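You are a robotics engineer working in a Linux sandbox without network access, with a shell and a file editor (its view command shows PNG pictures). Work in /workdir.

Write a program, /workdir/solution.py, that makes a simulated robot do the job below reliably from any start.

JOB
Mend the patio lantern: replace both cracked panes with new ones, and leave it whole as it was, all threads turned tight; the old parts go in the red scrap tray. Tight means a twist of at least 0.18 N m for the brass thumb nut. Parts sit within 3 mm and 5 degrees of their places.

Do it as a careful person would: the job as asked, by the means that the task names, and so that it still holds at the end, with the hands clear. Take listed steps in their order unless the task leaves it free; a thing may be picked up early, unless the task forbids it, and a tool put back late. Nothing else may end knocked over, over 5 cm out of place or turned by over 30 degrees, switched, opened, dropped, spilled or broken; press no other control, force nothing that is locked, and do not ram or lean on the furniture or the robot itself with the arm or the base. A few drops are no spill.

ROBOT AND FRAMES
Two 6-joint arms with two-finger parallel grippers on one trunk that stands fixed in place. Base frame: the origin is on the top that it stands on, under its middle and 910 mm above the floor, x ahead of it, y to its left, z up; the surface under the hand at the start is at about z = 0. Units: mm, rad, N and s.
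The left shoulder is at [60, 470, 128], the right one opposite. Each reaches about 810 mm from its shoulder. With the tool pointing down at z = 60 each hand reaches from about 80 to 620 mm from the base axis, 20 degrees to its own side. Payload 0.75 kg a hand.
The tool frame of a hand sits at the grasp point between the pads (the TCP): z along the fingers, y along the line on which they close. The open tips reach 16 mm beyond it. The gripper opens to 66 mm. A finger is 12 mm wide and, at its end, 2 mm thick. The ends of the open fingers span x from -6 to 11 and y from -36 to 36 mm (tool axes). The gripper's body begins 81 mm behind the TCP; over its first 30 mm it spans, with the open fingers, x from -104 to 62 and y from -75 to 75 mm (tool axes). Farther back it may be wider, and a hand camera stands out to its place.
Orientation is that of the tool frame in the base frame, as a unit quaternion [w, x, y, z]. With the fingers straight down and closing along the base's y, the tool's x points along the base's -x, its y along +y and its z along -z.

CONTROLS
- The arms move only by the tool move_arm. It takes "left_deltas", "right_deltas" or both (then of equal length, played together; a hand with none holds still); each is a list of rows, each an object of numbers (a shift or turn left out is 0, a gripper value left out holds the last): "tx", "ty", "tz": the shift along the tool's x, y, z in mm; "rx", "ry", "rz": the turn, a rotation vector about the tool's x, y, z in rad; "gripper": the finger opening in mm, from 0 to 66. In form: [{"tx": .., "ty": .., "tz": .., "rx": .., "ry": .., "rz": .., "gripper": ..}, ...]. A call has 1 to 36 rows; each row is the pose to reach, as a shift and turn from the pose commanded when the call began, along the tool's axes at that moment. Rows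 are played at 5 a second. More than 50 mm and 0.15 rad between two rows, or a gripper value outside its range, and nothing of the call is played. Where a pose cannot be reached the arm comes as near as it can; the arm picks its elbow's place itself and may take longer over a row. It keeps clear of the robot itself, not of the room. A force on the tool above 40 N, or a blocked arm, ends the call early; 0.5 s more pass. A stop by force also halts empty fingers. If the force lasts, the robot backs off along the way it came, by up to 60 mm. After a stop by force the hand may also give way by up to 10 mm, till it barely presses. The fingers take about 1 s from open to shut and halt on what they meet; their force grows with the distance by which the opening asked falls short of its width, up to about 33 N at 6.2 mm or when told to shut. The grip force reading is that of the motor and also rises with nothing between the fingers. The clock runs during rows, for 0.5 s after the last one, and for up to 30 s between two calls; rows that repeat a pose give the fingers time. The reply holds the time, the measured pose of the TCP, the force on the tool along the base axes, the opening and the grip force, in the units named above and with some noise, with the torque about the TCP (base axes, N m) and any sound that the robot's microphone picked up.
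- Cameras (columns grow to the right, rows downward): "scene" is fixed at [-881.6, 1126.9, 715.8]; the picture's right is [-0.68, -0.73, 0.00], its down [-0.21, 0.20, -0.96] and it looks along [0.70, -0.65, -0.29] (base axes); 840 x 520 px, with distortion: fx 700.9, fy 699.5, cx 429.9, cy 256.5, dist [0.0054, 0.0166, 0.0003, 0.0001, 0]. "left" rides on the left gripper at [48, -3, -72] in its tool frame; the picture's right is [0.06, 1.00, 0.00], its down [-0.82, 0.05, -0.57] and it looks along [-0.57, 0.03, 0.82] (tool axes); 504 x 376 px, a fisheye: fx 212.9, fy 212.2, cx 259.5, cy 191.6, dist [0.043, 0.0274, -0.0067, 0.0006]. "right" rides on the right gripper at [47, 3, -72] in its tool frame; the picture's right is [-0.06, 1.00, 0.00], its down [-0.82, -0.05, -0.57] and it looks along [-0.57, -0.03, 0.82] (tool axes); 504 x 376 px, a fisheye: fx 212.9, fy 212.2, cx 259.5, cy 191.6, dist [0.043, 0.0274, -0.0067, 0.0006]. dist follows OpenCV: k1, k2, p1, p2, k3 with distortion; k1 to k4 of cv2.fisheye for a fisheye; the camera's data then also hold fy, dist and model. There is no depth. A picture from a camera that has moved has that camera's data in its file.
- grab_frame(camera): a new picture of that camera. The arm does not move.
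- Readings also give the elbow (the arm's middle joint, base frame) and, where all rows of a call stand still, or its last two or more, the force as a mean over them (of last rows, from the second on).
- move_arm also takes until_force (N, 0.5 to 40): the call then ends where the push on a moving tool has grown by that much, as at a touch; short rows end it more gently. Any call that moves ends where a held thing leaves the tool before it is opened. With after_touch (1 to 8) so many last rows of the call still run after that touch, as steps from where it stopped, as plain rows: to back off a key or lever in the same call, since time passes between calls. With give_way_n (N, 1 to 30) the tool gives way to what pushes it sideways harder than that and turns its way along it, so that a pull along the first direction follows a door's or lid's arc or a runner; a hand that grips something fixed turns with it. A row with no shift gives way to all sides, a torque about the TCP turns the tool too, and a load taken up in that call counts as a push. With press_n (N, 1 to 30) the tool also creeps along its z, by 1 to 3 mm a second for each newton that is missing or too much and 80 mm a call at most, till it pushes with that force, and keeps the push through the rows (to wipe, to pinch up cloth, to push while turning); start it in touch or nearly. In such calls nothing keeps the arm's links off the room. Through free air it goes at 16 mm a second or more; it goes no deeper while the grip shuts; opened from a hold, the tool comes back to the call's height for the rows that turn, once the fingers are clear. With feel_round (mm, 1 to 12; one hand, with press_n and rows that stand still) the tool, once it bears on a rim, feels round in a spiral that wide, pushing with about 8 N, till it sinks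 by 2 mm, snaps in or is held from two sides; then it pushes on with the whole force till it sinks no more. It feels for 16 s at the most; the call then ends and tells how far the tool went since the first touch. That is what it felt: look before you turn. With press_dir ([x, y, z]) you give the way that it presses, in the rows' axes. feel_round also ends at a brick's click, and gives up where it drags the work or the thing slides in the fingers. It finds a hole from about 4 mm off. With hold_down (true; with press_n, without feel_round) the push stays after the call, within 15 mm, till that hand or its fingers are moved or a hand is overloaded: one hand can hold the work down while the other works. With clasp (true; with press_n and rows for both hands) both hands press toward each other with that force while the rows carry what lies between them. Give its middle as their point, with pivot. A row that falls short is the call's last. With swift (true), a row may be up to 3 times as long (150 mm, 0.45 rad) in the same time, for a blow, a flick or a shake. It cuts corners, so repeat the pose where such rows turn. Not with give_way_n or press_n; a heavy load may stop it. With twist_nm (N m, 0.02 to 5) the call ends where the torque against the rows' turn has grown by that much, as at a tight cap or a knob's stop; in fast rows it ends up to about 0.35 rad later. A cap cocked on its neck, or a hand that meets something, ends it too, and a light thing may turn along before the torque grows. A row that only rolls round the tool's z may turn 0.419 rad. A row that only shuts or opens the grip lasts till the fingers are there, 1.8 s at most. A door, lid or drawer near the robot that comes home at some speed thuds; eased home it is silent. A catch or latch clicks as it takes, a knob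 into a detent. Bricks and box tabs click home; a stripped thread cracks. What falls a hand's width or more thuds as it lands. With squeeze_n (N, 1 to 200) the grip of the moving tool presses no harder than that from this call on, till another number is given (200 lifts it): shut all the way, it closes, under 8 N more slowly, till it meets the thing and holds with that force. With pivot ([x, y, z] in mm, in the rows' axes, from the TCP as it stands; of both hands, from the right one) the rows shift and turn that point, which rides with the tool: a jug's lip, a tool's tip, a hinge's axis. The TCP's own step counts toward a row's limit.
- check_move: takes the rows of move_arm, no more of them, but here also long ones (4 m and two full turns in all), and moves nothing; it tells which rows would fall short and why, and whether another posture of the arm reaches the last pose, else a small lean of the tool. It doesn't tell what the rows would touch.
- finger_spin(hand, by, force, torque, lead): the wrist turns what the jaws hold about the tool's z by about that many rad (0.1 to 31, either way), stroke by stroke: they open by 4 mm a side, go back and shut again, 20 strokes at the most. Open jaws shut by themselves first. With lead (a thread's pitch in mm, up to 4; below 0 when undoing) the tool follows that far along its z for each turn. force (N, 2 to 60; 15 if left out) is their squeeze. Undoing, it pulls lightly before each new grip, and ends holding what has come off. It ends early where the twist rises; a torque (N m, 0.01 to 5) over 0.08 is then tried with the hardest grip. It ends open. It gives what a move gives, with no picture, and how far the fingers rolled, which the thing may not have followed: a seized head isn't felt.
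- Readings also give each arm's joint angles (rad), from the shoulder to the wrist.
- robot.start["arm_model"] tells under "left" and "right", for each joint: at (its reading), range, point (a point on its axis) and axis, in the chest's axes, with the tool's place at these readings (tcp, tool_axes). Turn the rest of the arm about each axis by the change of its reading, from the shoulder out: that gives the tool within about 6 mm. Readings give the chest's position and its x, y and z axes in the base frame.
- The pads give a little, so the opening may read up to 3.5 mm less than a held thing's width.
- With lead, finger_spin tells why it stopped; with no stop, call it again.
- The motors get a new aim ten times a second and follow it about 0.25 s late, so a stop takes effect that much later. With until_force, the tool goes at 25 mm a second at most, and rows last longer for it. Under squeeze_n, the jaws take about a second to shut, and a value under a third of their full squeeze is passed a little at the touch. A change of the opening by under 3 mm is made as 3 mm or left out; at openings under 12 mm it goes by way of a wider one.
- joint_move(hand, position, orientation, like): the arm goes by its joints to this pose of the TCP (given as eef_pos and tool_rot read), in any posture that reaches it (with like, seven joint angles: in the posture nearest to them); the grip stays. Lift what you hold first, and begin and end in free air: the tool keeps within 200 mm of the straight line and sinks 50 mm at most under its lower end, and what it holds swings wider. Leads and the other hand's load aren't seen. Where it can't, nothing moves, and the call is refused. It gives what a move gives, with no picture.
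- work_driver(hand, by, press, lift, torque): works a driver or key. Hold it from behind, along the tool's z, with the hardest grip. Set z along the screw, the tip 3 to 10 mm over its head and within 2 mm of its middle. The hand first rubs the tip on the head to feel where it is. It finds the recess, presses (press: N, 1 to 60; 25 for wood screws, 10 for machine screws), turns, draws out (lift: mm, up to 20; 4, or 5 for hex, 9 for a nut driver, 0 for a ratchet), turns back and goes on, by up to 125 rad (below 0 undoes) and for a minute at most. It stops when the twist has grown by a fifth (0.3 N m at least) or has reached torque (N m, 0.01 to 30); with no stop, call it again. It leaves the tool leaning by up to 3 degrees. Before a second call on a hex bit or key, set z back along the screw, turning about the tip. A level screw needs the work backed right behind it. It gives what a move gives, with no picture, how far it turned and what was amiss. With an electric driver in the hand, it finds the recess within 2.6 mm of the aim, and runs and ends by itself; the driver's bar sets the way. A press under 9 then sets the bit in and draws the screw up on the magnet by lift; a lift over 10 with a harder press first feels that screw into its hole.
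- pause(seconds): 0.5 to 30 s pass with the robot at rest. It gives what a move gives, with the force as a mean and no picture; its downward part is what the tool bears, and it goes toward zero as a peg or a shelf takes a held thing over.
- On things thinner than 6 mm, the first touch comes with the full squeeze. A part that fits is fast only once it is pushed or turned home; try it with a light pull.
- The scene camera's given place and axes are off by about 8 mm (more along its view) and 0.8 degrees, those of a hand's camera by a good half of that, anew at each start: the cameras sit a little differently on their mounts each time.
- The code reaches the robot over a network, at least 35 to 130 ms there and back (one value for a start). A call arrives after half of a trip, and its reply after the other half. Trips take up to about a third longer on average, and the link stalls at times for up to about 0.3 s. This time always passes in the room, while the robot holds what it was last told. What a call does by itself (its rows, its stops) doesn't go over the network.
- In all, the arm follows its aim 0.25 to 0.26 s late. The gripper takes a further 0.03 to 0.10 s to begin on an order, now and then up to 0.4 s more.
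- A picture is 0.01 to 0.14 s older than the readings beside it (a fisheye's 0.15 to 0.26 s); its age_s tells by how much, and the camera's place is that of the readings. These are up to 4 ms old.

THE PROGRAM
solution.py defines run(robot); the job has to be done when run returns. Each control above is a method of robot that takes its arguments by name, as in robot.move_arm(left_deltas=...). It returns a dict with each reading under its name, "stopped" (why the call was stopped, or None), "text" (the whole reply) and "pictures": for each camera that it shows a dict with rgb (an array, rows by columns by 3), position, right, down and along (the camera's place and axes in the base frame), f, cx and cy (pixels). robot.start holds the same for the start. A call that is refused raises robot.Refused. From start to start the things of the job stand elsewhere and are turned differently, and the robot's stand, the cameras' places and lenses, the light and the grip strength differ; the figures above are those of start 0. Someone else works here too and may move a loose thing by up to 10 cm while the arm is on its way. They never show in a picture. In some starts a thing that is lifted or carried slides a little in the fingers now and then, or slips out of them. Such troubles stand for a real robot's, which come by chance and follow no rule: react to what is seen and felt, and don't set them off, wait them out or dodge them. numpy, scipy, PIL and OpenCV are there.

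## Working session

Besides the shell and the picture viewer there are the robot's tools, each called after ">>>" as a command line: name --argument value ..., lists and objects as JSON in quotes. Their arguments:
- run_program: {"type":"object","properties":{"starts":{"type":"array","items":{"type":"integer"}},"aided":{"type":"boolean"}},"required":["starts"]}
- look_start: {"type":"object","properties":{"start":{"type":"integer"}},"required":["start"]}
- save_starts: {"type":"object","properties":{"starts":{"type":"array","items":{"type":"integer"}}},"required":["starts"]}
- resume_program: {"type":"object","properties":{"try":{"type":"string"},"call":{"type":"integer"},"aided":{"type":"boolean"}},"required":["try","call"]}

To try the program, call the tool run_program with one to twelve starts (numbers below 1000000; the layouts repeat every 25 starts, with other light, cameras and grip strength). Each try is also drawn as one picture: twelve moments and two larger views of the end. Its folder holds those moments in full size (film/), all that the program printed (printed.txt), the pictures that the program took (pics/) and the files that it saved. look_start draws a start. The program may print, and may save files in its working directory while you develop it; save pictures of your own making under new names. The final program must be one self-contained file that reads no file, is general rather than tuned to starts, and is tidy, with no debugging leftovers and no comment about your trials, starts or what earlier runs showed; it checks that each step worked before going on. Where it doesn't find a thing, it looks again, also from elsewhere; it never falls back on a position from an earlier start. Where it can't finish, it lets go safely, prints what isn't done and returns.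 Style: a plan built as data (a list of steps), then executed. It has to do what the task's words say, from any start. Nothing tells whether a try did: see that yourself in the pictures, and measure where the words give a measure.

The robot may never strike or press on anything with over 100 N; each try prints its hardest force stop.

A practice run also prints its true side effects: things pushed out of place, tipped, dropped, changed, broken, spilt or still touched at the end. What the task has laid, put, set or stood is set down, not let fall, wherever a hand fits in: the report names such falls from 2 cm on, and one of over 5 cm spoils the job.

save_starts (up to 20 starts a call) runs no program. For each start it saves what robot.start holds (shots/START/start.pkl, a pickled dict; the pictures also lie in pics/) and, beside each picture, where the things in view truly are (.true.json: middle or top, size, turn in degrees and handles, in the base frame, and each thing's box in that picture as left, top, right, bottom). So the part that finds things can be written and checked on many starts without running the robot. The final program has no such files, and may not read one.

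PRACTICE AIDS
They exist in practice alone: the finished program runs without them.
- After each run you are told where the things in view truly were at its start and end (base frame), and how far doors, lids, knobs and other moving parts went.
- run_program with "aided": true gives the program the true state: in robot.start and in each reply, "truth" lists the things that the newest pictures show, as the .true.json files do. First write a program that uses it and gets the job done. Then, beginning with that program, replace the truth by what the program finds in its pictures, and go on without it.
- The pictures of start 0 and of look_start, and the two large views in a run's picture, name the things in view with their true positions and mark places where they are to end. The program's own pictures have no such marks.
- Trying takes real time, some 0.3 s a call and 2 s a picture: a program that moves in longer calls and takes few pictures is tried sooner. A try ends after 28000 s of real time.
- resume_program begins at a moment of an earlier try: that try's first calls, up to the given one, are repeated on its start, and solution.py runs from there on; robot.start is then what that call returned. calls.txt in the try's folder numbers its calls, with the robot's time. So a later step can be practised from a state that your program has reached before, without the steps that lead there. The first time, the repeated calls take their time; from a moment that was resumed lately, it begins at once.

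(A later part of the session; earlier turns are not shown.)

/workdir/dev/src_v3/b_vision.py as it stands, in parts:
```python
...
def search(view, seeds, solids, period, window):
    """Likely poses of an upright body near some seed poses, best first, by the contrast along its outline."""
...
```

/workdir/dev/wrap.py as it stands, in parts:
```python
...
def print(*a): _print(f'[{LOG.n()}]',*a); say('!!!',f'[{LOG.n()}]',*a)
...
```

>>> run_program --starts '[26,31,34,35,36,38,39,41]' --aided true

```text
start 26: the program ran to its end; ended at 1901 s after 1040 calls; force stops 0; side effects: none; picture: runs/032_start26/film.png
truly, at the start (base frame, mm): patio lantern middle [159.0, -4.0, 85.0], turned 84.0 degrees; lantern pane middle [227.0, -209.0, 65.0], turned 88.0 degrees; lantern pane middle [174.0, -207.0, 65.0], turned 88.0 degrees; lantern pane middle [110.0, 1.0, 85.0], turned 84.0 degrees; lantern pane middle [154.0, -53.0, 85.0], turned 174.0 degrees; lantern frame middle [159.0, -4.0, 148.0], turned 84.0 degrees; lantern roof middle [159.0, -4.0, 189.0], turned 84.0 degrees; brass thumb nut middle [206.0, -61.0, 165.0], turned 84.0 degrees; brass thumb nut middle [112.0, 54.0, 165.0], turned 84.0 degrees; cracked pane middle [209.0, -9.0, 85.0], turned 84.0 degrees; cracked pane middle [164.0, 46.0, 85.0], turned 174.0 degrees; scrap tray top [235.0, 238.0, 4.0], turned 100.0 degrees; pane block middle [201.0, -208.0, 17.0], turned 88.0 degrees; red scrap tray middle [235.0, 238.0, 15.0], turned 100.0 degrees
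truly, at the end (base frame, mm): patio lantern middle [164.0, -5.0, 85.0], turned 87.0 degrees; lantern pane middle [167.0, 45.0, 85.0], turned 177.0 degrees; lantern pane middle [214.0, -7.0, 85.0], turned -93.0 degrees; lantern pane middle [114.0, -3.0, 85.0], turned 87.0 degrees; lantern pane middle [162.0, -55.0, 85.0], turned 177.0 degrees; lantern frame middle [165.0, -4.0, 148.0], turned 87.0 degrees; lantern roof middle [165.0, -4.0, 189.0], turned 87.0 degrees; brass thumb nut middle [214.0, -60.0, 165.0], turned 51.0 degrees; brass thumb nut middle [114.0, 50.0, 165.0], turned 119.0 degrees; cracked pane middle [235.0, 262.0, 6.0], turned -1.0 degrees; cracked pane middle [245.0, 210.0, 9.0], turned -25.0 degrees; scrap tray top [235.0, 238.0, 4.0], turned 100.0 degrees; red scrap tray middle [235.0, 238.0, 15.0], turned 100.0 degrees; pane block middle [201.0, -208.0, 17.0], turned 88.0 degrees

start 31: the program ran to its end; ended at 425 s after 182 calls; force stops 0; side effects: none; picture: runs/032_start31/film.png
truly, at the start (base frame, mm): patio lantern middle [159.0, -72.0, 85.0], turned -4.0 degrees; lantern pane middle [233.0, -310.0, 65.0], turned 92.0 degrees; lantern pane middle [180.0, -313.0, 65.0], turned 92.0 degrees; lantern pane middle [162.0, -22.0, 85.0], turned -4.0 degrees; lantern pane middle [109.0, -68.0, 85.0], turned 86.0 degrees; lantern frame middle [159.0, -72.0, 148.0], turned -4.0 degrees; lantern roof middle [159.0, -72.0, 189.0], turned -4.0 degrees; brass thumb nut middle [103.0, -120.0, 165.0], turned -4.0 degrees; brass thumb nut middle [215.0, -23.0, 165.0], turned -4.0 degrees; cracked pane middle [155.0, -122.0, 85.0], turned -4.0 degrees; cracked pane middle [209.0, -75.0, 85.0], turned 86.0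 degrees; scrap tray top [206.0, 174.0, 4.0], turned 117.0 degrees; pane block middle [207.0, -312.0, 17.0], turned 92.0 degrees; red scrap tray middle [206.0, 174.0, 15.0], turned 117.0 degrees
truly, at the end (base frame, mm): patio lantern middle [159.0, -72.0, 85.0], turned -4.0 degrees; lantern pane middle [233.0, -310.0, 65.0], turned 92.0 degrees; lantern pane middle [180.0, -313.0, 65.0], turned 92.0 degrees; lantern pane middle [162.0, -22.0, 85.0], turned -4.0 degrees; lantern pane middle [109.0, -68.0, 85.0], turned 86.0 degrees; lantern frame middle [159.0, -72.0, 148.0], turned -4.0 degrees; lantern roof middle [159.0, -72.0, 189.0], turned -4.0 degrees; brass thumb nut middle [103.0, -120.0, 165.0], turned -4.0 degrees; brass thumb nut middle [215.0, -23.0, 165.0], turned -4.0 degrees; cracked pane middle [155.0, -122.0, 85.0], turned -4.0 degrees; cracked pane middle [209.0, -75.0, 85.0], turned 86.0 degrees; scrap tray top [206.0, 174.0, 4.0], turned 117.0 degrees; pane block middle [207.0, -312.0, 17.0], turned 92.0 degrees; red scrap tray middle [206.0, 174.0, 15.0], turned 117.0 degrees; leaflet middle [-206.0, -60.0, 133.0], turned 76.0 degrees
[114] walk the lantern within reach: the lantern is not to be seen
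[131] walk the lantern within reach: the lantern is not to be seen
[148] walk the lantern within reach: the lantern is not to be seen
[165] walk the lantern within reach: the lantern is not to be seen
[182] walk the lantern within reach: the lantern is not to be seen
[182] GAVE UP at 2

start 34: the program ran to its end; ended at 1564 s after 828 calls; force stops 0; side effects: none; picture: runs/032_start34/film.png
truly, at the start (base frame, mm): patio lantern middle [259.0, -8.0, 85.0], turned 1.0 degrees; lantern pane middle [208.0, -216.0, 65.0], turned 87.0 degrees; lantern pane middle [155.0, -214.0, 65.0], turned 87.0 degrees; lantern pane middle [258.0, 42.0, 85.0], turned 1.0 degrees; lantern pane middle [209.0, -9.0, 85.0], turned 91.0 degrees; lantern frame middle [259.0, -8.0, 148.0], turned 1.0 degrees; lantern roof middle [259.0, -8.0, 189.0], turned 1.0 degrees; brass thumb nut middle [208.0, -62.0, 165.0], turned 1.0 degrees; brass thumb nut middle [310.0, 45.0, 165.0], turned 1.0 degrees; cracked pane middle [260.0, -58.0, 85.0], turned 1.0 degrees; cracked pane middle [309.0, -7.0, 85.0], turned 91.0 degrees; scrap tray top [268.0, 256.0, 4.0], turned 119.0 degrees; pane block middle [181.0, -215.0, 17.0], turned 87.0 degrees; red scrap tray middle [268.0, 256.0, 15.0], turned 119.0 degrees
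truly, at the end (base frame, mm): patio lantern middle [251.0, -17.0, 85.0], turned -2.0 degrees; lantern pane middle [301.0, -19.0, 85.0], turned 88.0 degrees; lantern pane middle [249.0, -67.0, 85.0], turned 178.0 degrees; lantern pane middle [253.0, 33.0, 85.0], turned -2.0 degrees; lantern pane middle [201.0, -16.0, 85.0], turned 89.0 degrees; lantern frame middle [250.0, -17.0, 148.0], turned -2.0 degrees; lantern roof middle [250.0, -17.0, 189.0], turned -2.0 degrees; brass thumb nut middle [197.0, -68.0, 165.0], turned -58.0 degrees; brass thumb nut middle [305.0, 34.0, 165.0], turned 62.0 degrees; cracked pane middle [262.0, 279.0, 6.0], turned 17.0 degrees; cracked pane middle [255.0, 293.0, 9.0], turned 6.0 degrees; scrap tray top [268.0, 256.0, 4.0], turned 119.0 degrees; red scrap tray middle [268.0, 256.0, 15.0], turned 119.0 degrees; pane block middle [180.0, -215.0, 17.0], turned 87.0 degrees

start 35: the program ran to its end; ended at 1238 s after 637 calls; force stops 0; side effects: none; picture: runs/032_start35/film.png
truly, at the start (base frame, mm): patio lantern middle [173.0, 4.0, 85.0], turned 102.0 degrees; lantern pane middle [240.0, -213.0, 65.0], turned 110.0 degrees; lantern pane middle [190.0, -232.0, 65.0], turned 110.0 degrees; lantern pane middle [124.0, -7.0, 85.0], turned 102.0 degrees; lantern pane middle [183.0, -45.0, 85.0], turned -168.0 degrees; lantern frame middle [173.0, 4.0, 148.0], turned 102.0 degrees; lantern roof middle [173.0, 4.0, 189.0], turned 102.0 degrees; brass thumb nut middle [235.0, -37.0, 165.0], turned 102.0 degrees; brass thumb nut middle [110.0, 44.0, 165.0], turned 102.0 degrees; cracked pane middle [222.0, 14.0, 85.0], turned 102.0 degrees; cracked pane middle [162.0, 53.0, 85.0], turned -168.0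 degrees; scrap tray top [241.0, 268.0, 4.0], turned 61.0 degrees; pane block middle [215.0, -222.0, 17.0], turned 110.0 degrees; red scrap tray middle [241.0, 268.0, 15.0], turned 61.0 degrees
truly, at the end (base frame, mm): patio lantern middle [196.0, -62.0, 85.0], turned 18.0 degrees; lantern pane middle [243.0, -48.0, 85.0], turned 108.0 degrees; lantern pane middle [210.0, -110.0, 85.0], turned 18.0 degrees; lantern pane middle [180.0, -14.0, 85.0], turned 18.0 degrees; lantern pane middle [148.0, -77.0, 85.0], turned 108.0 degrees; lantern frame middle [195.0, -63.0, 148.0], turned 18.0 degrees; lantern roof middle [195.0, -63.0, 189.0], turned 18.0 degrees; brass thumb nut middle [361.0, -521.0, 9.0], turned -130.0 degrees; brass thumb nut middle [344.0, -451.0, 9.0], turned -130.0 degrees; cracked pane middle [227.0, 242.0, 6.0], turned -49.0 degrees; cracked pane middle [221.0, 233.0, 9.0], turned 131.0 degrees; scrap tray top [241.0, 268.0, 4.0], turned 61.0 degrees; pane block middle [214.0, -223.0, 17.0], turned 110.0 degrees; red scrap tray middle [241.0, 268.0, 15.0], turned 61.0 degrees
[632] put back the first nut: the fingers have missed the first nut
[637] put back the first nut: there is no grasp for the first nut
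[637] put back the first nut: there is no grasp for the first nut
[637] put back the first nut: there is no grasp for the first nut
[637] put back the first nut: there is no grasp for the first nut
[637] GAVE UP at 13

start 36: the program ran to its end; ended at 1523 s after 848 calls; force stops 0; side effects: none; picture: runs/032_start36/film.png
truly, at the start (base frame, mm): patio lantern middle [106.0, 166.0, 85.0], turned -124.0 degrees; lantern pane middle [221.0, 377.0, 65.0], turned -99.0 degrees; lantern pane middle [273.0, 369.0, 65.0], turned -99.0 degrees; lantern pane middle [148.0, 138.0, 85.0], turned -124.0 degrees; lantern pane middle [134.0, 208.0, 85.0], turned -34.0 degrees; lantern frame middle [106.0, 166.0, 148.0], turned -124.0 degrees; lantern roof middle [106.0, 166.0, 189.0], turned -124.0 degrees; brass thumb nut middle [92.0, 239.0, 165.0], turned -124.0 degrees; brass thumb nut middle [121.0, 93.0, 165.0], turned -124.0 degrees; cracked pane middle [65.0, 194.0, 85.0], turned -124.0 degrees; cracked pane middle [79.0, 125.0, 85.0], turned -34.0 degrees; scrap tray top [254.0, -111.0, 4.0], turned -101.0 degrees; pane block middle [247.0, 373.0, 17.0], turned -99.0 degrees
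truly, at the end (base frame, mm): patio lantern middle [120.0, 172.0, 85.0], turned -131.0 degrees; lantern pane middle [83.0, 205.0, 85.0], turned -131.0 degrees; lantern pane middle [87.0, 135.0, 85.0], turned 139.0 degrees; lantern pane middle [158.0, 139.0, 85.0], turned -131.0 degrees; lantern pane middle [153.0, 210.0, 85.0], turned -41.0 degrees; lantern frame middle [120.0, 172.0, 148.0], turned -131.0 degrees; lantern roof middle [120.0, 173.0, 189.0], turned -131.0 degrees; brass thumb nut middle [114.0, 246.0, 165.0], turned -123.0 degrees; brass thumb nut middle [125.0, 98.0, 165.0], turned -116.0 degrees; cracked pane middle [258.0, -132.0, 6.0], turned -34.0 degrees; cracked pane middle [258.0, -132.0, 9.0], turned 134.0 degrees; scrap tray top [254.0, -111.0, 4.0], turned -101.0 degrees; pane block middle [248.0, 373.0, 17.0], turned -99.0 degrees

start 38: the program ran to its end; ended at 1724 s after 920 calls; force stops 0; side effects: none; picture: runs/032_start38/film.png
truly, at the start (base frame, mm): patio lantern middle [192.0, -18.0, 85.0], turned 59.0 degrees; lantern pane middle [316.0, -205.0, 65.0], turned 118.0 degrees; lantern pane middle [269.0, -230.0, 65.0], turned 118.0 degrees; lantern pane middle [150.0, 8.0, 85.0], turned 59.0 degrees; lantern pane middle [167.0, -61.0, 85.0], turned 149.0 degrees; lantern frame middle [192.0, -18.0, 148.0], turned 59.0 degrees; lantern roof middle [192.0, -18.0, 189.0], turned 59.0 degrees; brass thumb nut middle [211.0, -90.0, 165.0], turned 59.0 degrees; brass thumb nut middle [174.0, 54.0, 165.0], turned 59.0 degrees; cracked pane middle [235.0, -44.0, 85.0], turned 59.0 degrees; cracked pane middle [218.0, 25.0, 85.0], turned 149.0 degrees; scrap tray top [303.0, 216.0, 4.0], turned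 91.0 degrees; pane block middle [293.0, -218.0, 17.0], turned 118.0 degrees; red scrap tray middle [303.0, 216.0, 15.0], turned 91.0 degrees
truly, at the end (base frame, mm): patio lantern middle [192.0, -18.0, 85.0], turned 56.0 degrees; lantern pane middle [220.0, 24.0, 85.0], turned 146.0 degrees; lantern pane middle [234.0, -46.0, 85.0], turned 56.0 degrees; lantern pane middle [151.0, 10.0, 85.0], turned 56.0 degrees; lantern pane middle [164.0, -60.0, 85.0], turned 146.0 degrees; lantern frame middle [193.0, -19.0, 148.0], turned 56.0 degrees; lantern roof middle [194.0, -18.0, 189.0], turned 56.0 degrees; brass thumb nut middle [206.0, -91.0, 165.0], turned -11.0 degrees; brass thumb nut middle [179.0, 55.0, 165.0], turned 34.0 degrees; cracked pane middle [305.0, 243.0, 6.0], turned -8.0 degrees; cracked pane middle [310.0, 259.0, 9.0], turned 163.0 degrees; scrap tray top [303.0, 217.0, 4.0], turned 91.0 degrees; pane block middle [293.0, -218.0, 17.0], turned 118.0 degrees; red scrap tray middle [303.0, 217.0, 15.0], turned 91.0 degrees
[555] put back the frame: the frame has slipped out of the fingers

start 39: the program ran to its end; ended at 1827 s after 996 calls; force stops 0; side effects: none; picture: runs/032_start39/film.png
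truly, at the start (base frame, mm): patio lantern middle [156.0, 52.0, 85.0], turned -72.0 degrees; lantern pane middle [218.0, 254.0, 65.0], turned -68.0 degrees; lantern pane middle [267.0, 274.0, 65.0], turned -68.0 degrees; lantern pane middle [204.0, 68.0, 85.0], turned -72.0 degrees; lantern pane middle [140.0, 100.0, 85.0], turned 18.0 degrees; lantern frame middle [156.0, 52.0, 148.0], turned -72.0 degrees; lantern roof middle [156.0, 52.0, 189.0], turned -72.0 degrees; brass thumb nut middle [90.0, 86.0, 165.0], turned -72.0 degrees; brass thumb nut middle [223.0, 19.0, 165.0], turned -72.0 degrees; cracked pane middle [109.0, 37.0, 85.0], turned -72.0 degrees; cracked pane middle [172.0, 5.0, 85.0], turned 18.0 degrees; scrap tray top [274.0, -200.0, 4.0], turned -67.0 degrees; pane block middle [243.0, 264.0, 17.0], turned -68.0 degrees; red scrap tray middle [274.0, -200.0, 15.0], turned -67.0 degrees
truly, at the end (base frame, mm): patio lantern middle [161.0, 47.0, 85.0], turned -65.0 degrees; lantern pane middle [116.0, 26.0, 85.0], turned -65.0 degrees; lantern pane middle [184.0, 1.0, 85.0], turned -155.0 degrees; lantern pane middle [207.0, 68.0, 85.0], turned -66.0 degrees; lantern pane middle [140.0, 91.0, 85.0], turned 25.0 degrees; lantern frame middle [162.0, 47.0, 148.0], turned -65.0 degrees; lantern roof middle [162.0, 47.0, 189.0], turned -65.0 degrees; brass thumb nut middle [92.0, 72.0, 165.0], turned -22.0 degrees; brass thumb nut middle [231.0, 21.0, 165.0], turned -64.0 degrees; cracked pane middle [263.0, -178.0, 6.0], turned -139.0 degrees; cracked pane middle [259.0, -165.0, 9.0], turned 53.0 degrees; scrap tray top [274.0, -200.0, 4.0], turned -67.0 degrees; pane block middle [243.0, 264.0, 17.0], turned -68.0 degrees; red scrap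 tray middle [274.0, -200.0, 15.0], turned -67.0 degrees
[585] put back the frame: the frame has slipped out of the fingers
[636] put back the frame: the frame has slipped out of the fingers

start 41: the program ran to its end; ended at 1679 s after 882 calls; force stops 0; side effects: none; picture: runs/032_start41/film.png
truly, at the start (base frame, mm): patio lantern middle [198.0, -3.0, 85.0], turned 64.0 degrees; lantern pane middle [224.0, -246.0, 65.0], turned 85.0 degrees; lantern pane middle [171.0, -241.0, 65.0], turned 85.0 degrees; lantern pane middle [153.0, 19.0, 85.0], turned 64.0 degrees; lantern pane middle [176.0, -48.0, 85.0], turned 154.0 degrees; lantern frame middle [198.0, -3.0, 148.0], turned 64.0 degrees; lantern roof middle [198.0, -3.0, 189.0], turned 64.0 degrees; brass thumb nut middle [222.0, -73.0, 165.0], turned 64.0 degrees; brass thumb nut middle [173.0, 67.0, 165.0], turned 64.0 degrees; cracked pane middle [243.0, -25.0, 85.0], turned 64.0 degrees; cracked pane middle [219.0, 42.0, 85.0], turned 154.0 degrees; scrap tray top [188.0, 245.0, 4.0], turned 90.0 degrees; pane block middle [198.0, -244.0, 17.0], turned 85.0 degrees; red scrap tray middle [188.0, 245.0, 15.0], turned 90.0 degrees
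truly, at the end (base frame, mm): patio lantern middle [185.0, -1.0, 85.0], turned 66.0 degrees; lantern pane middle [205.0, 45.0, 85.0], turned 156.0 degrees; lantern pane middle [231.0, -21.0, 85.0], turned 66.0 degrees; lantern pane middle [140.0, 19.0, 85.0], turned 66.0 degrees; lantern pane middle [165.0, -47.0, 85.0], turned 156.0 degrees; lantern frame middle [185.0, 0.0, 148.0], turned 66.0 degrees; lantern roof middle [185.0, 0.0, 189.0], turned 66.0 degrees; brass thumb nut middle [212.0, -70.0, 165.0], turned 18.0 degrees; brass thumb nut middle [159.0, 68.0, 165.0], turned 12.0 degrees; cracked pane middle [192.0, 283.0, 6.0], turned 5.0 degrees; cracked pane middle [195.0, 218.0, 8.0], turned 145.0 degrees; scrap tray top [188.0, 245.0, 4.0], turned 90.0 degrees; pane block middle [199.0, -244.0, 17.0], turned 85.0 degrees; red scrap tray middle [188.0, 245.0, 15.0], turned 90.0 degrees
[711] tighten the first nut: the fingers don't get round the lantern
```

```bash
cd /workdir && cut -c1-250 runs/032_start31/out.txt | grep -v crack_marks | head -60
```

```text
=== STEP 0 call 0 t 0: survey the table
[20 t27] fit_mount left [ 0.36  0.19 -7.17  0.05 -0.11 -0.25] 
[20 t27] fit_mount right [ 2.63  0.47 -9.83  0.07 -0.15  0.66] 
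[20 t27] recognise left lantern (168.0,-57.0,-16.4 yaw 86.1 tilt 1.5) q 0.98 n 54 <patio lantern [159.0, -72.0, 85.0] -4.0 0> 
[20 t27] recognise right lantern NONE<patio lantern [159.0, -72.0, 85.0] -4.0 0> (1.1s)
[20 t27] recognise right lantern NONE<patio lantern [159.0, -72.0, 85.0] -4.0 0> (1.2s)
[20 t27] recognise right lantern NONE<patio lantern [159.0, -72.0, 85.0] -4.0 0> (1.2s)
[20 t27] recognise left block NONE<pane block [207.0, -312.0, 17.0] 92.0 0> 
[20 t27] recognise left block NONE<pane block [207.0, -312.0, 17.0] 92.0 0> 
[20 t27] recognise left block NONE<pane block [207.0, -312.0, 17.0] 92.0 0> 
[20 t27] recognise right block (207.1,-307.2,0.1 yaw 88.5 tilt 0.1) q 1.00 n 73 <pane block [207.0, -312.0, 17.0] 92.0 0> 
[20 t27] recognise left tray (209.7,178.1,-3.1 yaw 117.2 tilt 0.8) q 0.93 n 100 <red scrap tray [206.0, 174.0, 15.0] 117.0 0> 
[20 t27] recognise right tray NONE<red scrap tray [206.0, 174.0, 15.0] 117.0 0> 
[20 t27] recognise right tray (226.1,183.1,5.9 yaw 113.3 tilt 1.0) q 0.89 n 41 <red scrap tray [206.0, 174.0, 15.0] 117.0 0> 
[24 t47] recognise left lantern NONE<patio lantern [159.0, -72.0, 85.0] -4.0 0> (1.3s)
[27 t52] recognise left lantern NONE<patio lantern [159.0, -72.0, 85.0] -4.0 0> (1.1s)
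[30 t56] recognise left lantern NONE<patio lantern [159.0, -72.0, 85.0] -4.0 0> (1.3s)
[33 t63] recognise left lantern NONE<patio lantern [159.0, -72.0, 85.0] -4.0 0> (1.5s)
[36 t71] recognise left lantern NONE<patio lantern [159.0, -72.0, 85.0] -4.0 0> (1.4s)
[39 t76] recognise left lantern NONE<patio lantern [159.0, -72.0, 85.0] -4.0 0> (1.4s)
[42 t81] recognise left lantern NONE<patio lantern [159.0, -72.0, 85.0] -4.0 0> (1.4s)
[45 t88] recognise left lantern NONE<patio lantern [159.0, -72.0, 85.0] -4.0 0> (1.5s)
[48 t93] recognise left lantern NONE<patio lantern [159.0, -72.0, 85.0] -4.0 0> (1.5s)
[51 t98] recognise left lantern NONE<patio lantern [159.0, -72.0, 85.0] -4.0 0> (1.3s)
[54 t104] recognise left tray (205.2,179.1,4.4 yaw 115.1 tilt 0.5) q 0.95 n 152 <red scrap tray [206.0, 174.0, 15.0] 117.0 0> 
[54 t104] fit_mount left [ 0.35  0.15 -7.23 -0.01 -0.12 -0.26] 
[58 t119] recognise right lantern NONE<patio lantern [159.0, -72.0, 85.0] -4.0 0> (1.4s)
[61 t124] recognise right lantern NONE<patio lantern [159.0, -72.0, 85.0] -4.0 0> (1.4s)
[64 t128] recognise right lantern NONE<patio lantern [159.0, -72.0, 85.0] -4.0 0> (1.3s)
[67 t133] recognise right lantern NONE<patio lantern [159.0, -72.0, 85.0] -4.0 0> (1.3s)
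[70 t139] recognise right lantern NONE<patio lantern [159.0, -72.0, 85.0] -4.0 0> (1.4s)
[73 t144] recognise right lantern NONE<patio lantern [159.0, -72.0, 85.0] -4.0 0> (1.4s)
[76 t149] recognise right lantern NONE<patio lantern [159.0, -72.0, 85.0] -4.0 0> (1.3s)
[79 t154] recognise right lantern NONE<patio lantern [159.0, -72.0, 85.0] -4.0 0> (1.2s)
[82 t160] recognise right lantern NONE<patio lantern [159.0, -72.0, 85.0] -4.0 0> (1.2s)
[85 t165] recognise right lantern NONE<patio lantern [159.0, -72.0, 85.0] -4.0 0> (1.3s)
[88 t171] recognise right block (203.9,-315.9,1.4 yaw 90.6 tilt 0.7) q 1.00 n 78 <pane block [207.0, -312.0, 17.0] 92.0 0> 
[88 t171] fit_mount right [ 2.76  0.54 -9.89  0.1  -0.23  0.65] 
misfit [0.61 0.61 2.45 0.29 0.89 0.42] [array([-0.21,  0.1 , -1.21, -1.43, -0.07,  1.17]), array([ 0.39,  0.66, -0.36, -0.32,  0.57, -2.2 ])] {'lantern': '(154.9,-71.7,0.0 yaw 84.4 tilt 0.0)', 'block': '(204.6,-311.7,0.0 yaw 90.9 tilt 0.0)', 'tray': 
=== STEP 1 call 88 t 171: find the cracked panes
[93 t192] recognise left lantern (150.3,-70.8,2.1 yaw 83.4 tilt 0.5) q 0.70 n 79 <patio lantern [159.0, -72.0, 85.0] -4.0 0> (1.0s)
[98 t210] recognise right lantern (153.9,-69.6,2.6 yaw 85.3 tilt 1.0) q 0.73 n 71 <patio lantern [159.0, -72.0, 85.0] -4.0 0> 
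cracked {0, 3}
=== STEP 2 call 98 t 210: walk the lantern within reach
[99 t216] plan_walk [(-1, 1, -24), (-1, -1, -24)] 
[99 t216] plan_walk [(-1, 1, -24), (-1, -1, -24)] 
[99 t216] plan_walk [(-1, 1, -24), (-1, -1, -24)] 
[102 t223] recognise right lantern NONE<patio lantern [159.0, -72.0, 85.0] -4.0 0> (1.2s)
[105 t228] recognise right lantern NONE<patio lantern [159.0, -72.0, 85.0] -4.0 0> (1.2s)
[108 t236] recognise right lantern NONE<patio lantern [159.0, -72.0, 85.0] -4.0 0> 
[111 t243] recognise right lantern NONE<patio lantern [159.0, -72.0, 85.0] -4.0 0> (1.1s)
[114 t249] recognise right lantern NONE<patio lantern [159.0, -72.0, 85.0] -4.0 0> (1.2s)
!!! [114] walk the lantern within reach: the lantern is not to be seen
[116 t259] plan_walk [(-1, 1, -24), (-1, -1, -24)] 
[116 t259] plan_walk [(-1, 1, -24), (-1, -1, -24)] 
[116 t259] plan_walk [(-1, 1, -24), (-1, -1, -24)] 
[119 t267] recognise right lantern NONE<patio lantern [159.0, -72.0, 85.0] -4.0 0> (1.4s)
[122 t272] recognise right lantern NONE<patio lantern [159.0, -72.0, 85.0] -4.0 0> (1.1s)
[125 t280] recognise right lantern NONE<patio lantern [159.0, -72.0, 85.0] -4.0 0> (1.0s)
[128 t288] recognise right lantern NONE<patio lantern [159.0, -72.0, 85.0] -4.0 0> (1.0s)
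```

```bash
cd /workdir && awk '/STEP 3 /,/STEP 5 /' runs/032_start35/out.txt | cut -c1-220;  awk '/STEP 13 /,0' runs/032_start35/out.txt | cut -c1-220
```

```text
=== STEP 3 call 128 t 289: take off the first nut
[133 t301] recognise right lantern (201.6,-62.4,1.3 yaw 17.9 tilt 0.2) q 1.00 n 168 <patio lantern [196.0, -62.0, 85.0] 18.0 0> 
[134 t304] approach right lantern at (235.9,4.0,176.6 yaw -84.3 tilt 0.0) err [-0.03 -0.13 -0.66 -0.15  0.15 -0.03] q [1.21 0.53 0.96 0.01 1.68 2.74] 
[169 t383] comes_free True -0.8 
[170 t384] seize right first nut F [ 0.2  0.6 -0.1] o 23.2 
[175 t398] measure_load True first nut in hand [-0.13 -0.13 16.6   0.2   0.17  0.01] 
[178 t403] descend True z 30.6 miss [-1.04  0.12 -0.04] bear 2.4 F [ 0.2 -0.7  2.3] o 23.2 
[187 t412] descend False z 6.6 miss [-0.85  0.32 11.21] bear 9.6 F [-0.4  0.3  9.7] o 23.2 
[187 t412] touch_down 1.2 at (299.1,-519.6,1.2 yaw 30.0 tilt 0.2) 
[192 t420] recognise right first nut (298.4,-520.3,3.6 yaw 30.0 tilt 0.0) q 0.94 n 37 <brass thumb nut [162.0, -128.0, 165.0] 18.0 0> <brass thumb nut [291.0, -520.0, 9.0] -130.0 0> 
=== STEP 4 call 192 t 420: take off the second nut
[197 t433] recognise right lantern (201.4,-62.3,1.4 yaw 18.0 tilt 0.3) q 1.00 n 203 <patio lantern [196.0, -62.0, 85.0] 18.0 0> 
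[198 t436] approach right lantern at (168.5,-128.1,177.2 yaw -81.3 tilt 0.0) err [ 0.37 -0.64  0.5  -0.01 -0.05  0.02] q [1.26 0.01 1.73 0.01 1.44 2.74] 
[226 t505] comes_free True -3.4 
[227 t506] seize right second nut F [-1.9 -1.2 -3.8] o 23.2 
[233 t522] measure_load True second nut in hand [ 0.45 -0.14 18.77  0.08 -0.16 -0.  ] 
[236 t526] descend True z 32.8 miss [-1.66 -0.58  0.48] bear 1.5 F [ 0.8 -0.9  1.4] o 23.2 
[245 t536] descend False z 8.8 miss [-1.27 -0.46 10.95] bear 12.1 F [-0.7  0.4 12.2] o 23.2 
[245 t536] touch_down 0.9 at (368.7,-520.4,0.9 yaw 30.3 tilt 0.1) 
[250 t544] recognise right second nut (368.5,-520.9,3.1 yaw 30.0 tilt 0.0) q 0.96 n 38 <brass thumb nut [361.0, -521.0, 9.0] -130.0 0> <brass thumb nut [291.0, -520.0, 9.0] -130.0 0> 
=== STEP 5 call 250 t 544: take off the roof
=== STEP 13 call 625 t 1214: put back the first nut
[629 t1222] recognise right first nut (298.2,-519.9,3.3 yaw 30.0 tilt 0.0) q 0.98 n 38 <brass thumb nut [361.0, -521.0, 9.0] -130.0 0> <brass thumb nut [291.0, -520.0, 9.0] -130.0 0> 
[631 t1228] approach right first nut at (298.2,-519.9,19.5 yaw -15.0 tilt 0.0) err [-0.4  -0.42  0.27 -0.07  0.12 -0.4 ] q [-0.22 -0.1   2.45  0.02  0.82  0.1 ] 
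!!! [632] put back the first nut: the fingers have missed the first nut
[637 t1237] recognise right first nut (369.4,-521.0,0.4 yaw 30.0 tilt 0.0) q 1.00 n 32 <brass thumb nut [361.0, -521.0, 9.0] -130.0 0> <brass thumb nut [344.0, -451.0, 9.0] -130.0 0> 
!!! [637] put back the first nut: there is no grasp for the first nut
!!! [637] put back the first nut: there is no grasp for the first nut
!!! [637] put back the first nut: there is no grasp for the first nut
!!! [637] put back the first nut: there is no grasp for the first nut
!!! [637] GAVE UP at 13
```

```bash
cd /workdir && for s in 38 39; do awk '/STEP 6 /,/STEP 7 /' runs/032_start$s/out.txt | cut -c1-200; awk '/STEP 11 /,/STEP 12 /' runs/032_start$s/out.txt | cut -c1-200; done
```

```text
=== STEP 6 call 244 t 529: take off the frame
[247 t534] recognise right lantern (216.4,-55.2,0.4 yaw 44.2 tilt 0.3) q 0.93 n 333 <patio lantern [213.0, -58.0, 85.0] 44.0 0> 
[249 t539] approach right lantern at (252.8,-93.8,158.9 yaw 44.2 tilt 0.0) err [-0.04  0.23 -0.13  0.03 -0.03  0.11] q [ 1.11  0.23  1.5  -0.03  1.43  0.42] 
[250 t541] seize right frame F [ 0.2 -1.9 -0.2] o 21.6 
[258 t561] measure_load True frame in hand [ 0.14 52.78 22.17  1.47  0.82  0.09] 
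[261 t565] descend True z 34.8 miss [ 0.1   1.59 -0.55] bear -0.2 F [ 1.1  0.4 -0.2] o 21.6 
[270 t574] descend False z 10.8 miss [-0.73  1.71 11.39] bear 7.7 F [-0.9  1.6  7.9] o 21.6 
[270 t574] touch_down 1.4 at (289.2,-638.3,1.3 yaw -30.0 tilt 0.1) 
[275 t581] recognise right frame (289.6,-639.0,1.5 yaw -30.2 tilt 0.5) q 1.00 n 273 <lantern frame [287.0, -639.0, 5.0] -30.0 0> 
=== STEP 7 call 275 t 581: scrap the first cracked pane
=== STEP 11 call 536 t 1042: put back the frame
[539 t1048] recognise right lantern (216.6,-55.6,1.1 yaw 44.1 tilt 0.3) q 1.00 n 172 <patio lantern [213.0, -58.0, 85.0] 44.0 0> 
[546 t1064] recognise right frame (289.8,-638.9,1.3 yaw -30.2 tilt 0.5) q 1.00 n 282 <lantern frame [287.0, -639.0, 5.0] -30.0 0> 
[549 t1071] approach right frame at (263.1,-684.7,16.5 yaw -30.2 tilt 0.0) err [ 0.24  0.49 -0.18 -0.05 -0.18  0.03] q [-0.8   0.06  2.27 -0.03  0.82 -0.19] 
[550 t1072] seize right frame F [ 0.2 -1.6  0.6] o 21.6 
   # 555 move_arm ['stopped in row 9 (right hand): the held thing left the tool; the commanded pose is now the measured one']
!!! [555] put back the frame: the frame has slipped out of the fingers
[559 t1093] recognise right frame (194.9,-41.9,156.7 yaw 41.3 tilt 12.5) q 1.00 n 200 <lantern frame [191.0, -45.0, 161.0] 40.0 12> (2.0s)
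[562 t1099] recognise right frame (194.6,-42.1,157.2 yaw 41.1 tilt 12.8) q 1.00 n 306 <lantern frame [191.0, -45.0, 161.0] 40.0 12> 
[566 t1107] approach right frame at (228.9,-84.7,165.3 yaw 41.1 tilt 12.8) err [ 0.26 -0.18 -0.57  0.14  0.12 -0.1 ] q [1.14 0.08 1.69 0.02 1.17 0.49] 
[567 t1109] seize right frame F [0.6 0.  0.7] o 21.6 
[573 t1123] measure_load True frame in hand [ 0.22 52.73 23.69  1.62  1.4   0.06] 
[576 t1127] descend True z 36.2 miss [ 0.8   1.23 -0.05] bear 1.2 F [ 0.9 -0.3  1.1] o 21.6 
[585 t1136] descend False z 12.2 miss [ 0.13 -0.24 11.17] bear 12.5 F [-0.2  0.6 12.6] o 21.6 
[585 t1136] touch_down 1.2 at (290.1,-640.3,1.0 yaw -29.9 tilt 0.2) 
[590 t1144] recognise right frame (290.2,-640.7,1.5 yaw -30.1 tilt 0.5) q 1.00 n 281 <lantern frame [287.0, -641.0, 5.0] -30.0 0> 
[597 t1160] recognise right lantern (216.2,-55.8,1.2 yaw 44.2 tilt 0.1) q 1.00 n 162 <patio lantern [213.0, -58.0, 85.0] 44.0 0> 
[604 t1176] recognise right frame (290.2,-640.9,1.4 yaw -30.1 tilt 0.6) q 1.00 n 277 <lantern frame [287.0, -641.0, 5.0] -30.0 0> 
[605 t1180] approach right frame at (263.6,-686.7,16.5 yaw -30.1 tilt 0.0) err [-0.54 -0.41 -0.35 -0.09  0.17  0.02] q [-0.81  0.07  2.26 -0.03  0.84 -0.2 ] 
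[606 t1182] seize right frame F [ 1.2 -2.6  2.1] o 21.6 
[614 t1201] measure_load True frame in hand [ 1.12 52.9  20.74  0.58 -0.19  0.17] 
[627 t1215] descend True z 167.7 miss [-0.07  0.07 -1.09] bear -0.9 F [1.7 1.9 0. ] o 21.6 
[641 t1229] descend True z 147.2 miss [ 0.09 -0.36 -0.13] bear -0.3 F [1.4 1.8 0.4] o 21.6 
[644 t1232] descend False z 140.2 miss [ 0.35 -0.01  3.13] bear 6.6 F [1.4 2.3 7.5] o 21.6 
=== STEP 12 call 647 t 1237: put back the roof
=== STEP 6 call 267 t 561: take off the frame
[271 t570] recognise left lantern (225.2,65.7,1.5 yaw 52.3 tilt 0.3) q 0.87 n 338 <patio lantern [228.0, 65.0, 85.0] -128.0 0> 
[272 t573] approach left lantern at (182.8,98.8,160.0 yaw -127.7 tilt 0.0) err [ 0.31  0.37  0.8  -0.07  0.23 -0.1 ] q [-1.25  0.12  1.64 -0.01  1.34  0.91] 
[273 t575] seize left frame F [ 0.2 -1.9  0. ] o 21.6 
[281 t596] measure_load True frame in hand [   0.36   53.     18.08   -0.83    0.18 -179.98] 
[284 t600] descend True z 32.0 miss [-0.02  0.9  -0.8 ] bear -0.1 F [ 0.5  0.  -0.1] o 21.6 
[294 t610] descend False z 8.0 miss [-0.16  0.29 10.39] bear 6.9 F [-2.1  3.4  6.7] o 21.6 
[294 t610] touch_down 0.4 at (409.9,160.2,0.2 yaw 180.0 tilt 0.2) 
[299 t617] recognise left frame (410.6,160.5,0.9 yaw 179.9 tilt 1.0) q 0.99 n 266 <lantern frame [415.0, 157.0, 5.0] 0.0 0> 
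=== STEP 7 call 299 t 617: scrap the first cracked pane
=== STEP 11 call 566 t 1082: put back the frame
[569 t1088] recognise left lantern (224.4,66.0,2.0 yaw 52.3 tilt 0.2) q 1.00 n 177 <patio lantern [228.0, 65.0, 85.0] -128.0 0> 
[576 t1105] recognise left frame (410.7,160.3,0.6 yaw 179.9 tilt 0.7) q 1.00 n 271 <lantern frame [415.0, 157.0, 5.0] 0.0 0> 
[581 t1114] approach left frame at (410.6,107.3,16.5 yaw -0.1 tilt 0.0) err [-0.64  0.12 -0.46  0.31  0.04 -0.08] q [-0.8   0.64  1.33 -0.02  1.13 -0.86] 
[582 t1116] seize left frame F [ 2.1 -2.6  0.7] o 21.6 
   # 585 move_arm ['heard: thud', 'stopped in row 15 (left hand): the held thing left the tool; the commanded pose is now the measured one']
!!! [585] put back the frame: the frame has slipped out of the fingers
[589 t1130] recognise left frame (287.7,352.3,25.2 yaw -157.6 tilt 13.8) q 0.84 n 123 <lantern frame [293.0, 350.0, 29.0] 22.0 14> 
[592 t1139] recognise left frame (286.5,352.1,24.9 yaw -157.4 tilt 14.4) q 0.84 n 184 <lantern frame [293.0, 350.0, 29.0] 22.0 14> 
[593 t1143] approach left frame at (310.1,306.2,44.6 yaw -157.4 tilt 14.4) err [-0.32 -0.54  0.22  0.06  0.07  0.25] q [-0.43  0.06  2.18 -0.29  0.98  2.42] 
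[594 t1144] seize left frame F [-1.5  0.6  0.5] o 21.6 
[603 t1167] measure_load True frame in hand [  0.1  -53.01  14.42  -0.34   0.64  -0.01] 
[606 t1172] descend True z 28.1 miss [ 0.03  0.19 -0.34] bear 0.6 F [ 0.6 -0.1  0.6] o 21.6 
[614 t1179] descend False z 4.1 miss [ 0.18  0.06 11.74] bear 11.2 F [ 0.9  0.  11.2] o 21.6 
[614 t1179] touch_down 1.7 at (410.0,160.1,1.6 yaw -0.2 tilt 0.2) 
[619 t1187] recognise left frame (410.6,160.1,-0.1 yaw -0.1 tilt 0.4) q 0.97 n 262 <lantern frame [415.0, 157.0, 5.0] 180.0 0> 
[624 t1194] recognise left lantern (224.8,66.5,1.3 yaw 52.3 tilt 0.2) q 1.00 n 173 <patio lantern [228.0, 65.0, 85.0] -128.0 0> 
[629 t1202] recognise left frame (410.8,160.1,-0.0 yaw -0.1 tilt 0.5) q 0.98 n 263 <lantern frame [415.0, 157.0, 5.0] 180.0 0> 
[630 t1206] approach left frame at (410.8,213.1,16.5 yaw -0.1 tilt 0.0) err [ 0.01  0.53  0.65 -0.26  0.14 -0.02] q [-0.63  0.43  1.7  -0.02  0.98 -0.69] 
[631 t1208] seize left frame F [ 3.3 -1.9  0.5] o 21.6 
   # 636 move_arm ['stopped in row 8 (left hand): the held thing left the tool; the commanded pose is now the measured one']
!!! [636] put back the frame: the frame has slipped out of the fingers
[640 t1228] recognise left frame (238.7,60.9,158.1 yaw 51.9 tilt 10.9) q 0.97 n 192 <lantern frame [243.0, 59.0, 162.0] -129.0 11> 
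[643 t1236] recognise left frame (239.4,60.7,157.7 yaw 51.9 tilt 11.0) q 0.96 n 269 <lantern frame [243.0, 59.0, 162.0] -129.0 11> 
[644 t1240] approach left frame at (272.6,104.5,163.7 yaw -38.1 tilt 11.0) err [0.7  0.19 0.31 0.2  0.2  0.01] q [-0.98  0.14  1.62 -0.17  1.22 -0.33] 
[645 t1241] seize left frame F [ 1.1 -1.6  1.1] o 21.6 
[653 t1258] measure_load True frame in hand [  0.1  -52.83  20.95  -2.11  -0.04 -89.99] 
[656 t1262] descend True z 33.7 miss [-0.51 -0.51 -0.8 ] bear 1.1 F [ 0.  -1.   1.1] o 21.6 
[665 t1271] descend False z 9.7 miss [-0.49  0.33 10.79] bear 9.4 F [-1.3  0.3  9.4] o 21.6 
[665 t1271] touch_down 0.8 at (409.2,160.3,0.9 yaw 89.7 tilt 0.2) 
[670 t1278] recognise left frame (410.1,160.3,0.1 yaw 89.9 tilt 0.5) q 0.95 n 259 <lantern frame [415.0, 157.0, 5.0] -90.0 0> 
[675 t1286] recognise left lantern (224.6,66.9,1.1 yaw 52.3 tilt 0.2) q 1.00 n 180 <patio lantern [228.0, 65.0, 85.0] -128.0 0> 
[680 t1294] recognise left frame (409.9,160.5,0.0 yaw 89.9 tilt 0.5) q 0.98 n 262 <lantern frame [415.0, 157.0, 5.0] -90.0 0> 
[682 t1299] approach left frame at (410.0,213.5,16.5 yaw -0.1 tilt 0.0) err [-0.48 -0.28 -0.47  0.19 -0.21  0.04] q [-0.63  0.43  1.7  -0.02  0.97 -0.69] 
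[683 t1300] seize left frame F [ 3.6 -1.3  0.6] o 21.6 
[691 t1317] measure_load True frame in hand [  1.1  -53.01  16.35  -0.06  -0.16 -90.06] 
[703 t1329] descend True z 167.6 miss [-0.07  0.08 -1.28] bear 0.0 F [ 0.6 -1.1  0.5] o 21.6 
[717 t1342] descend True z 147.1 miss [ 0.47 -0.19 -0.73] bear -0.7 F [ 0.6 -1.  -0.3] o 21.6 
[720 t1345] descend False z 140.1 miss [ 0.39 -0.16  3.61] bear 12.5 F [-0.3 -1.  12.7] o 21.6 
=== STEP 12 call 723 t 1351: put back the roof
```

```bash
cd /workdir && python3 - <<'EOF'
import glob,re
for d in sorted(glob.glob('runs/027*')+glob.glob('runs/032*')+glob.glob('runs/026*')):
    out={}
    for l in open(d+'/out.txt'):
        m=re.search(r'measure_load (?:True |False )?(.*) in hand \[(.*)\]',l)
        if m:
            v=list(map(float,m.group(2).split())); n=m.group(1).split()[-1]
            out.setdefault(n,[]).append(round(v[2]-{'nut':18.5,'frame':15.5,'roof':43}[n],1))
        m=re.search(r'pane_ends (.*?) (.*?) ',l)
        if m: out.setdefault('pane',[]).append((float(m.group(1)),float(m.group(2))))
        if 'slipped' in l: out.setdefault('SLIP',[]).append(l.split('] ')[1][:18])
    print(d[5:],out)
EOF
```

```text
026_start1 {'nut': [-0.6, 0.7], 'roof': [-0.2], 'frame': [1.9]}
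026_start15 {'nut': [0.8, 1.0], 'roof': [0.2], 'frame': [0.2]}
026_start18 {'nut': [-0.2, 0.4], 'roof': [-1.1], 'frame': [0.2, 0.4]}
026_start3 {'nut': [0.5, 0.8], 'roof': [2.3], 'frame': [-0.9], 'SLIP': ['put back the frame', 'put back the frame', 'put back the frame']}
026_start4 {'nut': [-1.1, -0.3], 'roof': [-0.5], 'frame': [-0.4]}
026_start5 {'nut': [-0.5, 0.3, -0.4, -0.1], 'roof': [0.1, -0.0], 'frame': [0.8, -0.2]}
026_start7 {'nut': [-0.8, 0.0], 'roof': [0.2], 'frame': [0.0]}
026_start8 {'nut': [0.3, -0.3, -0.4, -0.1], 'roof': [-0.8, -0.2, -0.4], 'frame': [-0.2, 0.4, -1.1]}
027_start0 {'nut': [0.0, -1.5, 2.7, 1.7], 'roof': [3.8, 2.1], 'frame': [3.6, 2.2], 'pane': [(0.5, 1.2), (0.2, 1.0), (9.8, -1.0), (1.2, 1.5)]}
027_start1 {}
027_start15 {'nut': [-0.2, -1.4, -1.2, -2.1], 'roof': [0.5, -2.8], 'frame': [0.4, -0.8], 'pane': [(-0.8, -0.5), (0.0, 0.2)]}
027_start18 {'nut': [-0.0, 0.4, -1.4, -0.6], 'roof': [-0.2, -0.1], 'frame': [-1.3, 1.2], 'pane': [(-1.0, -0.5), (-1.2, -0.5)]}
027_start2 {'nut': [-0.9, -1.0, -0.1, -1.7], 'roof': [-1.8, -2.8], 'frame': [10.2, -0.4], 'pane': [(-1.2, -0.2), (1.5, -1.2), (-0.8, -0.5), (3.2, -1.8), (-0.5, -0.2), (3.8, -1.8), (-0.2, 0.0)]}
027_start3 {'nut': [-0.1, -0.0, -0.4, 1.4], 'roof': [1.9, 2.5, 2.4, 2.2, 2.5], 'frame': [-0.8, 9.4], 'pane': [(0.2, 0.5), (-3.0, -2.8)]}
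027_start4 {'nut': [-0.2, -0.7, 1.2, -0.1], 'roof': [1.0, -1.6], 'frame': [0.9, -1.1], 'pane': [(0.2, 0.5), (0.5, 0.8)]}
027_start7 {'nut': [-0.3, 1.4, 0.3, 0.8], 'roof': [-0.9, 0.5], 'frame': [-0.6, 1.5], 'pane': [(0.0, 0.0), (0.2, 0.0)]}
032_start26 {'nut': [1.4, 0.8, 1.2, -0.6], 'roof': [0.9, -0.0], 'frame': [2.1, -0.0], 'pane': [(-1.8, -0.8), (6.0, -2.8), (-1.2, 0.0), (-1.0, -0.2)]}
032_start31 {}
032_start34 {'nut': [-0.8, 0.5, 0.3, -0.9], 'roof': [-0.8, -0.3], 'frame': [0.6, 0.7], 'pane': [(0.5, 0.8), (-0.2, 0.5)]}
032_start35 {'nut': [-1.9, 0.3], 'roof': [0.1, -0.6], 'frame': [-2.9, 1.6], 'pane': [(-0.5, -0.5), (-0.5, 0.2)]}
032_start36 {'nut': [1.9, 1.3, 3.0, 2.6], 'roof': [-0.8, 1.6], 'frame': [-1.6, 4.3], 'pane': [(-0.5, 0.2), (-0.2, 0.2)]}
032_start38 {'nut': [-0.7, 0.6, -0.6, -0.4], 'roof': [14.3, -0.8], 'frame': [6.7, 8.2, 5.2], 'pane': [(2.0, 1.0), (5.2, 0.2), (3.5, -0.8), (-0.8, -0.5)], 'SLIP': ['put back the frame']}
032_start39 {'nut': [-1.1, -1.6, -0.4, 1.4], 'roof': [-0.4, -0.4], 'frame': [2.6, -1.1, 5.4, 0.9], 'pane': [(3.8, -0.8), (-0.2, -0.2), (1.5, -1.2), (5.2, -2.8), (-0.2, -0.2)], 'SLIP': ['put back the frame', 'put back the frame']}
032_start41 {'nut': [-0.3, 0.5, 1.4, 0.4], 'roof': [0.7, -0.9], 'frame': [-1.0, -0.4], 'pane': [(-0.2, -0.2), (0.2, 0.5), (7.5, -1.8), (-0.2, -0.2), (9.2, -3.0), (-0.5, -0.5)]}
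```

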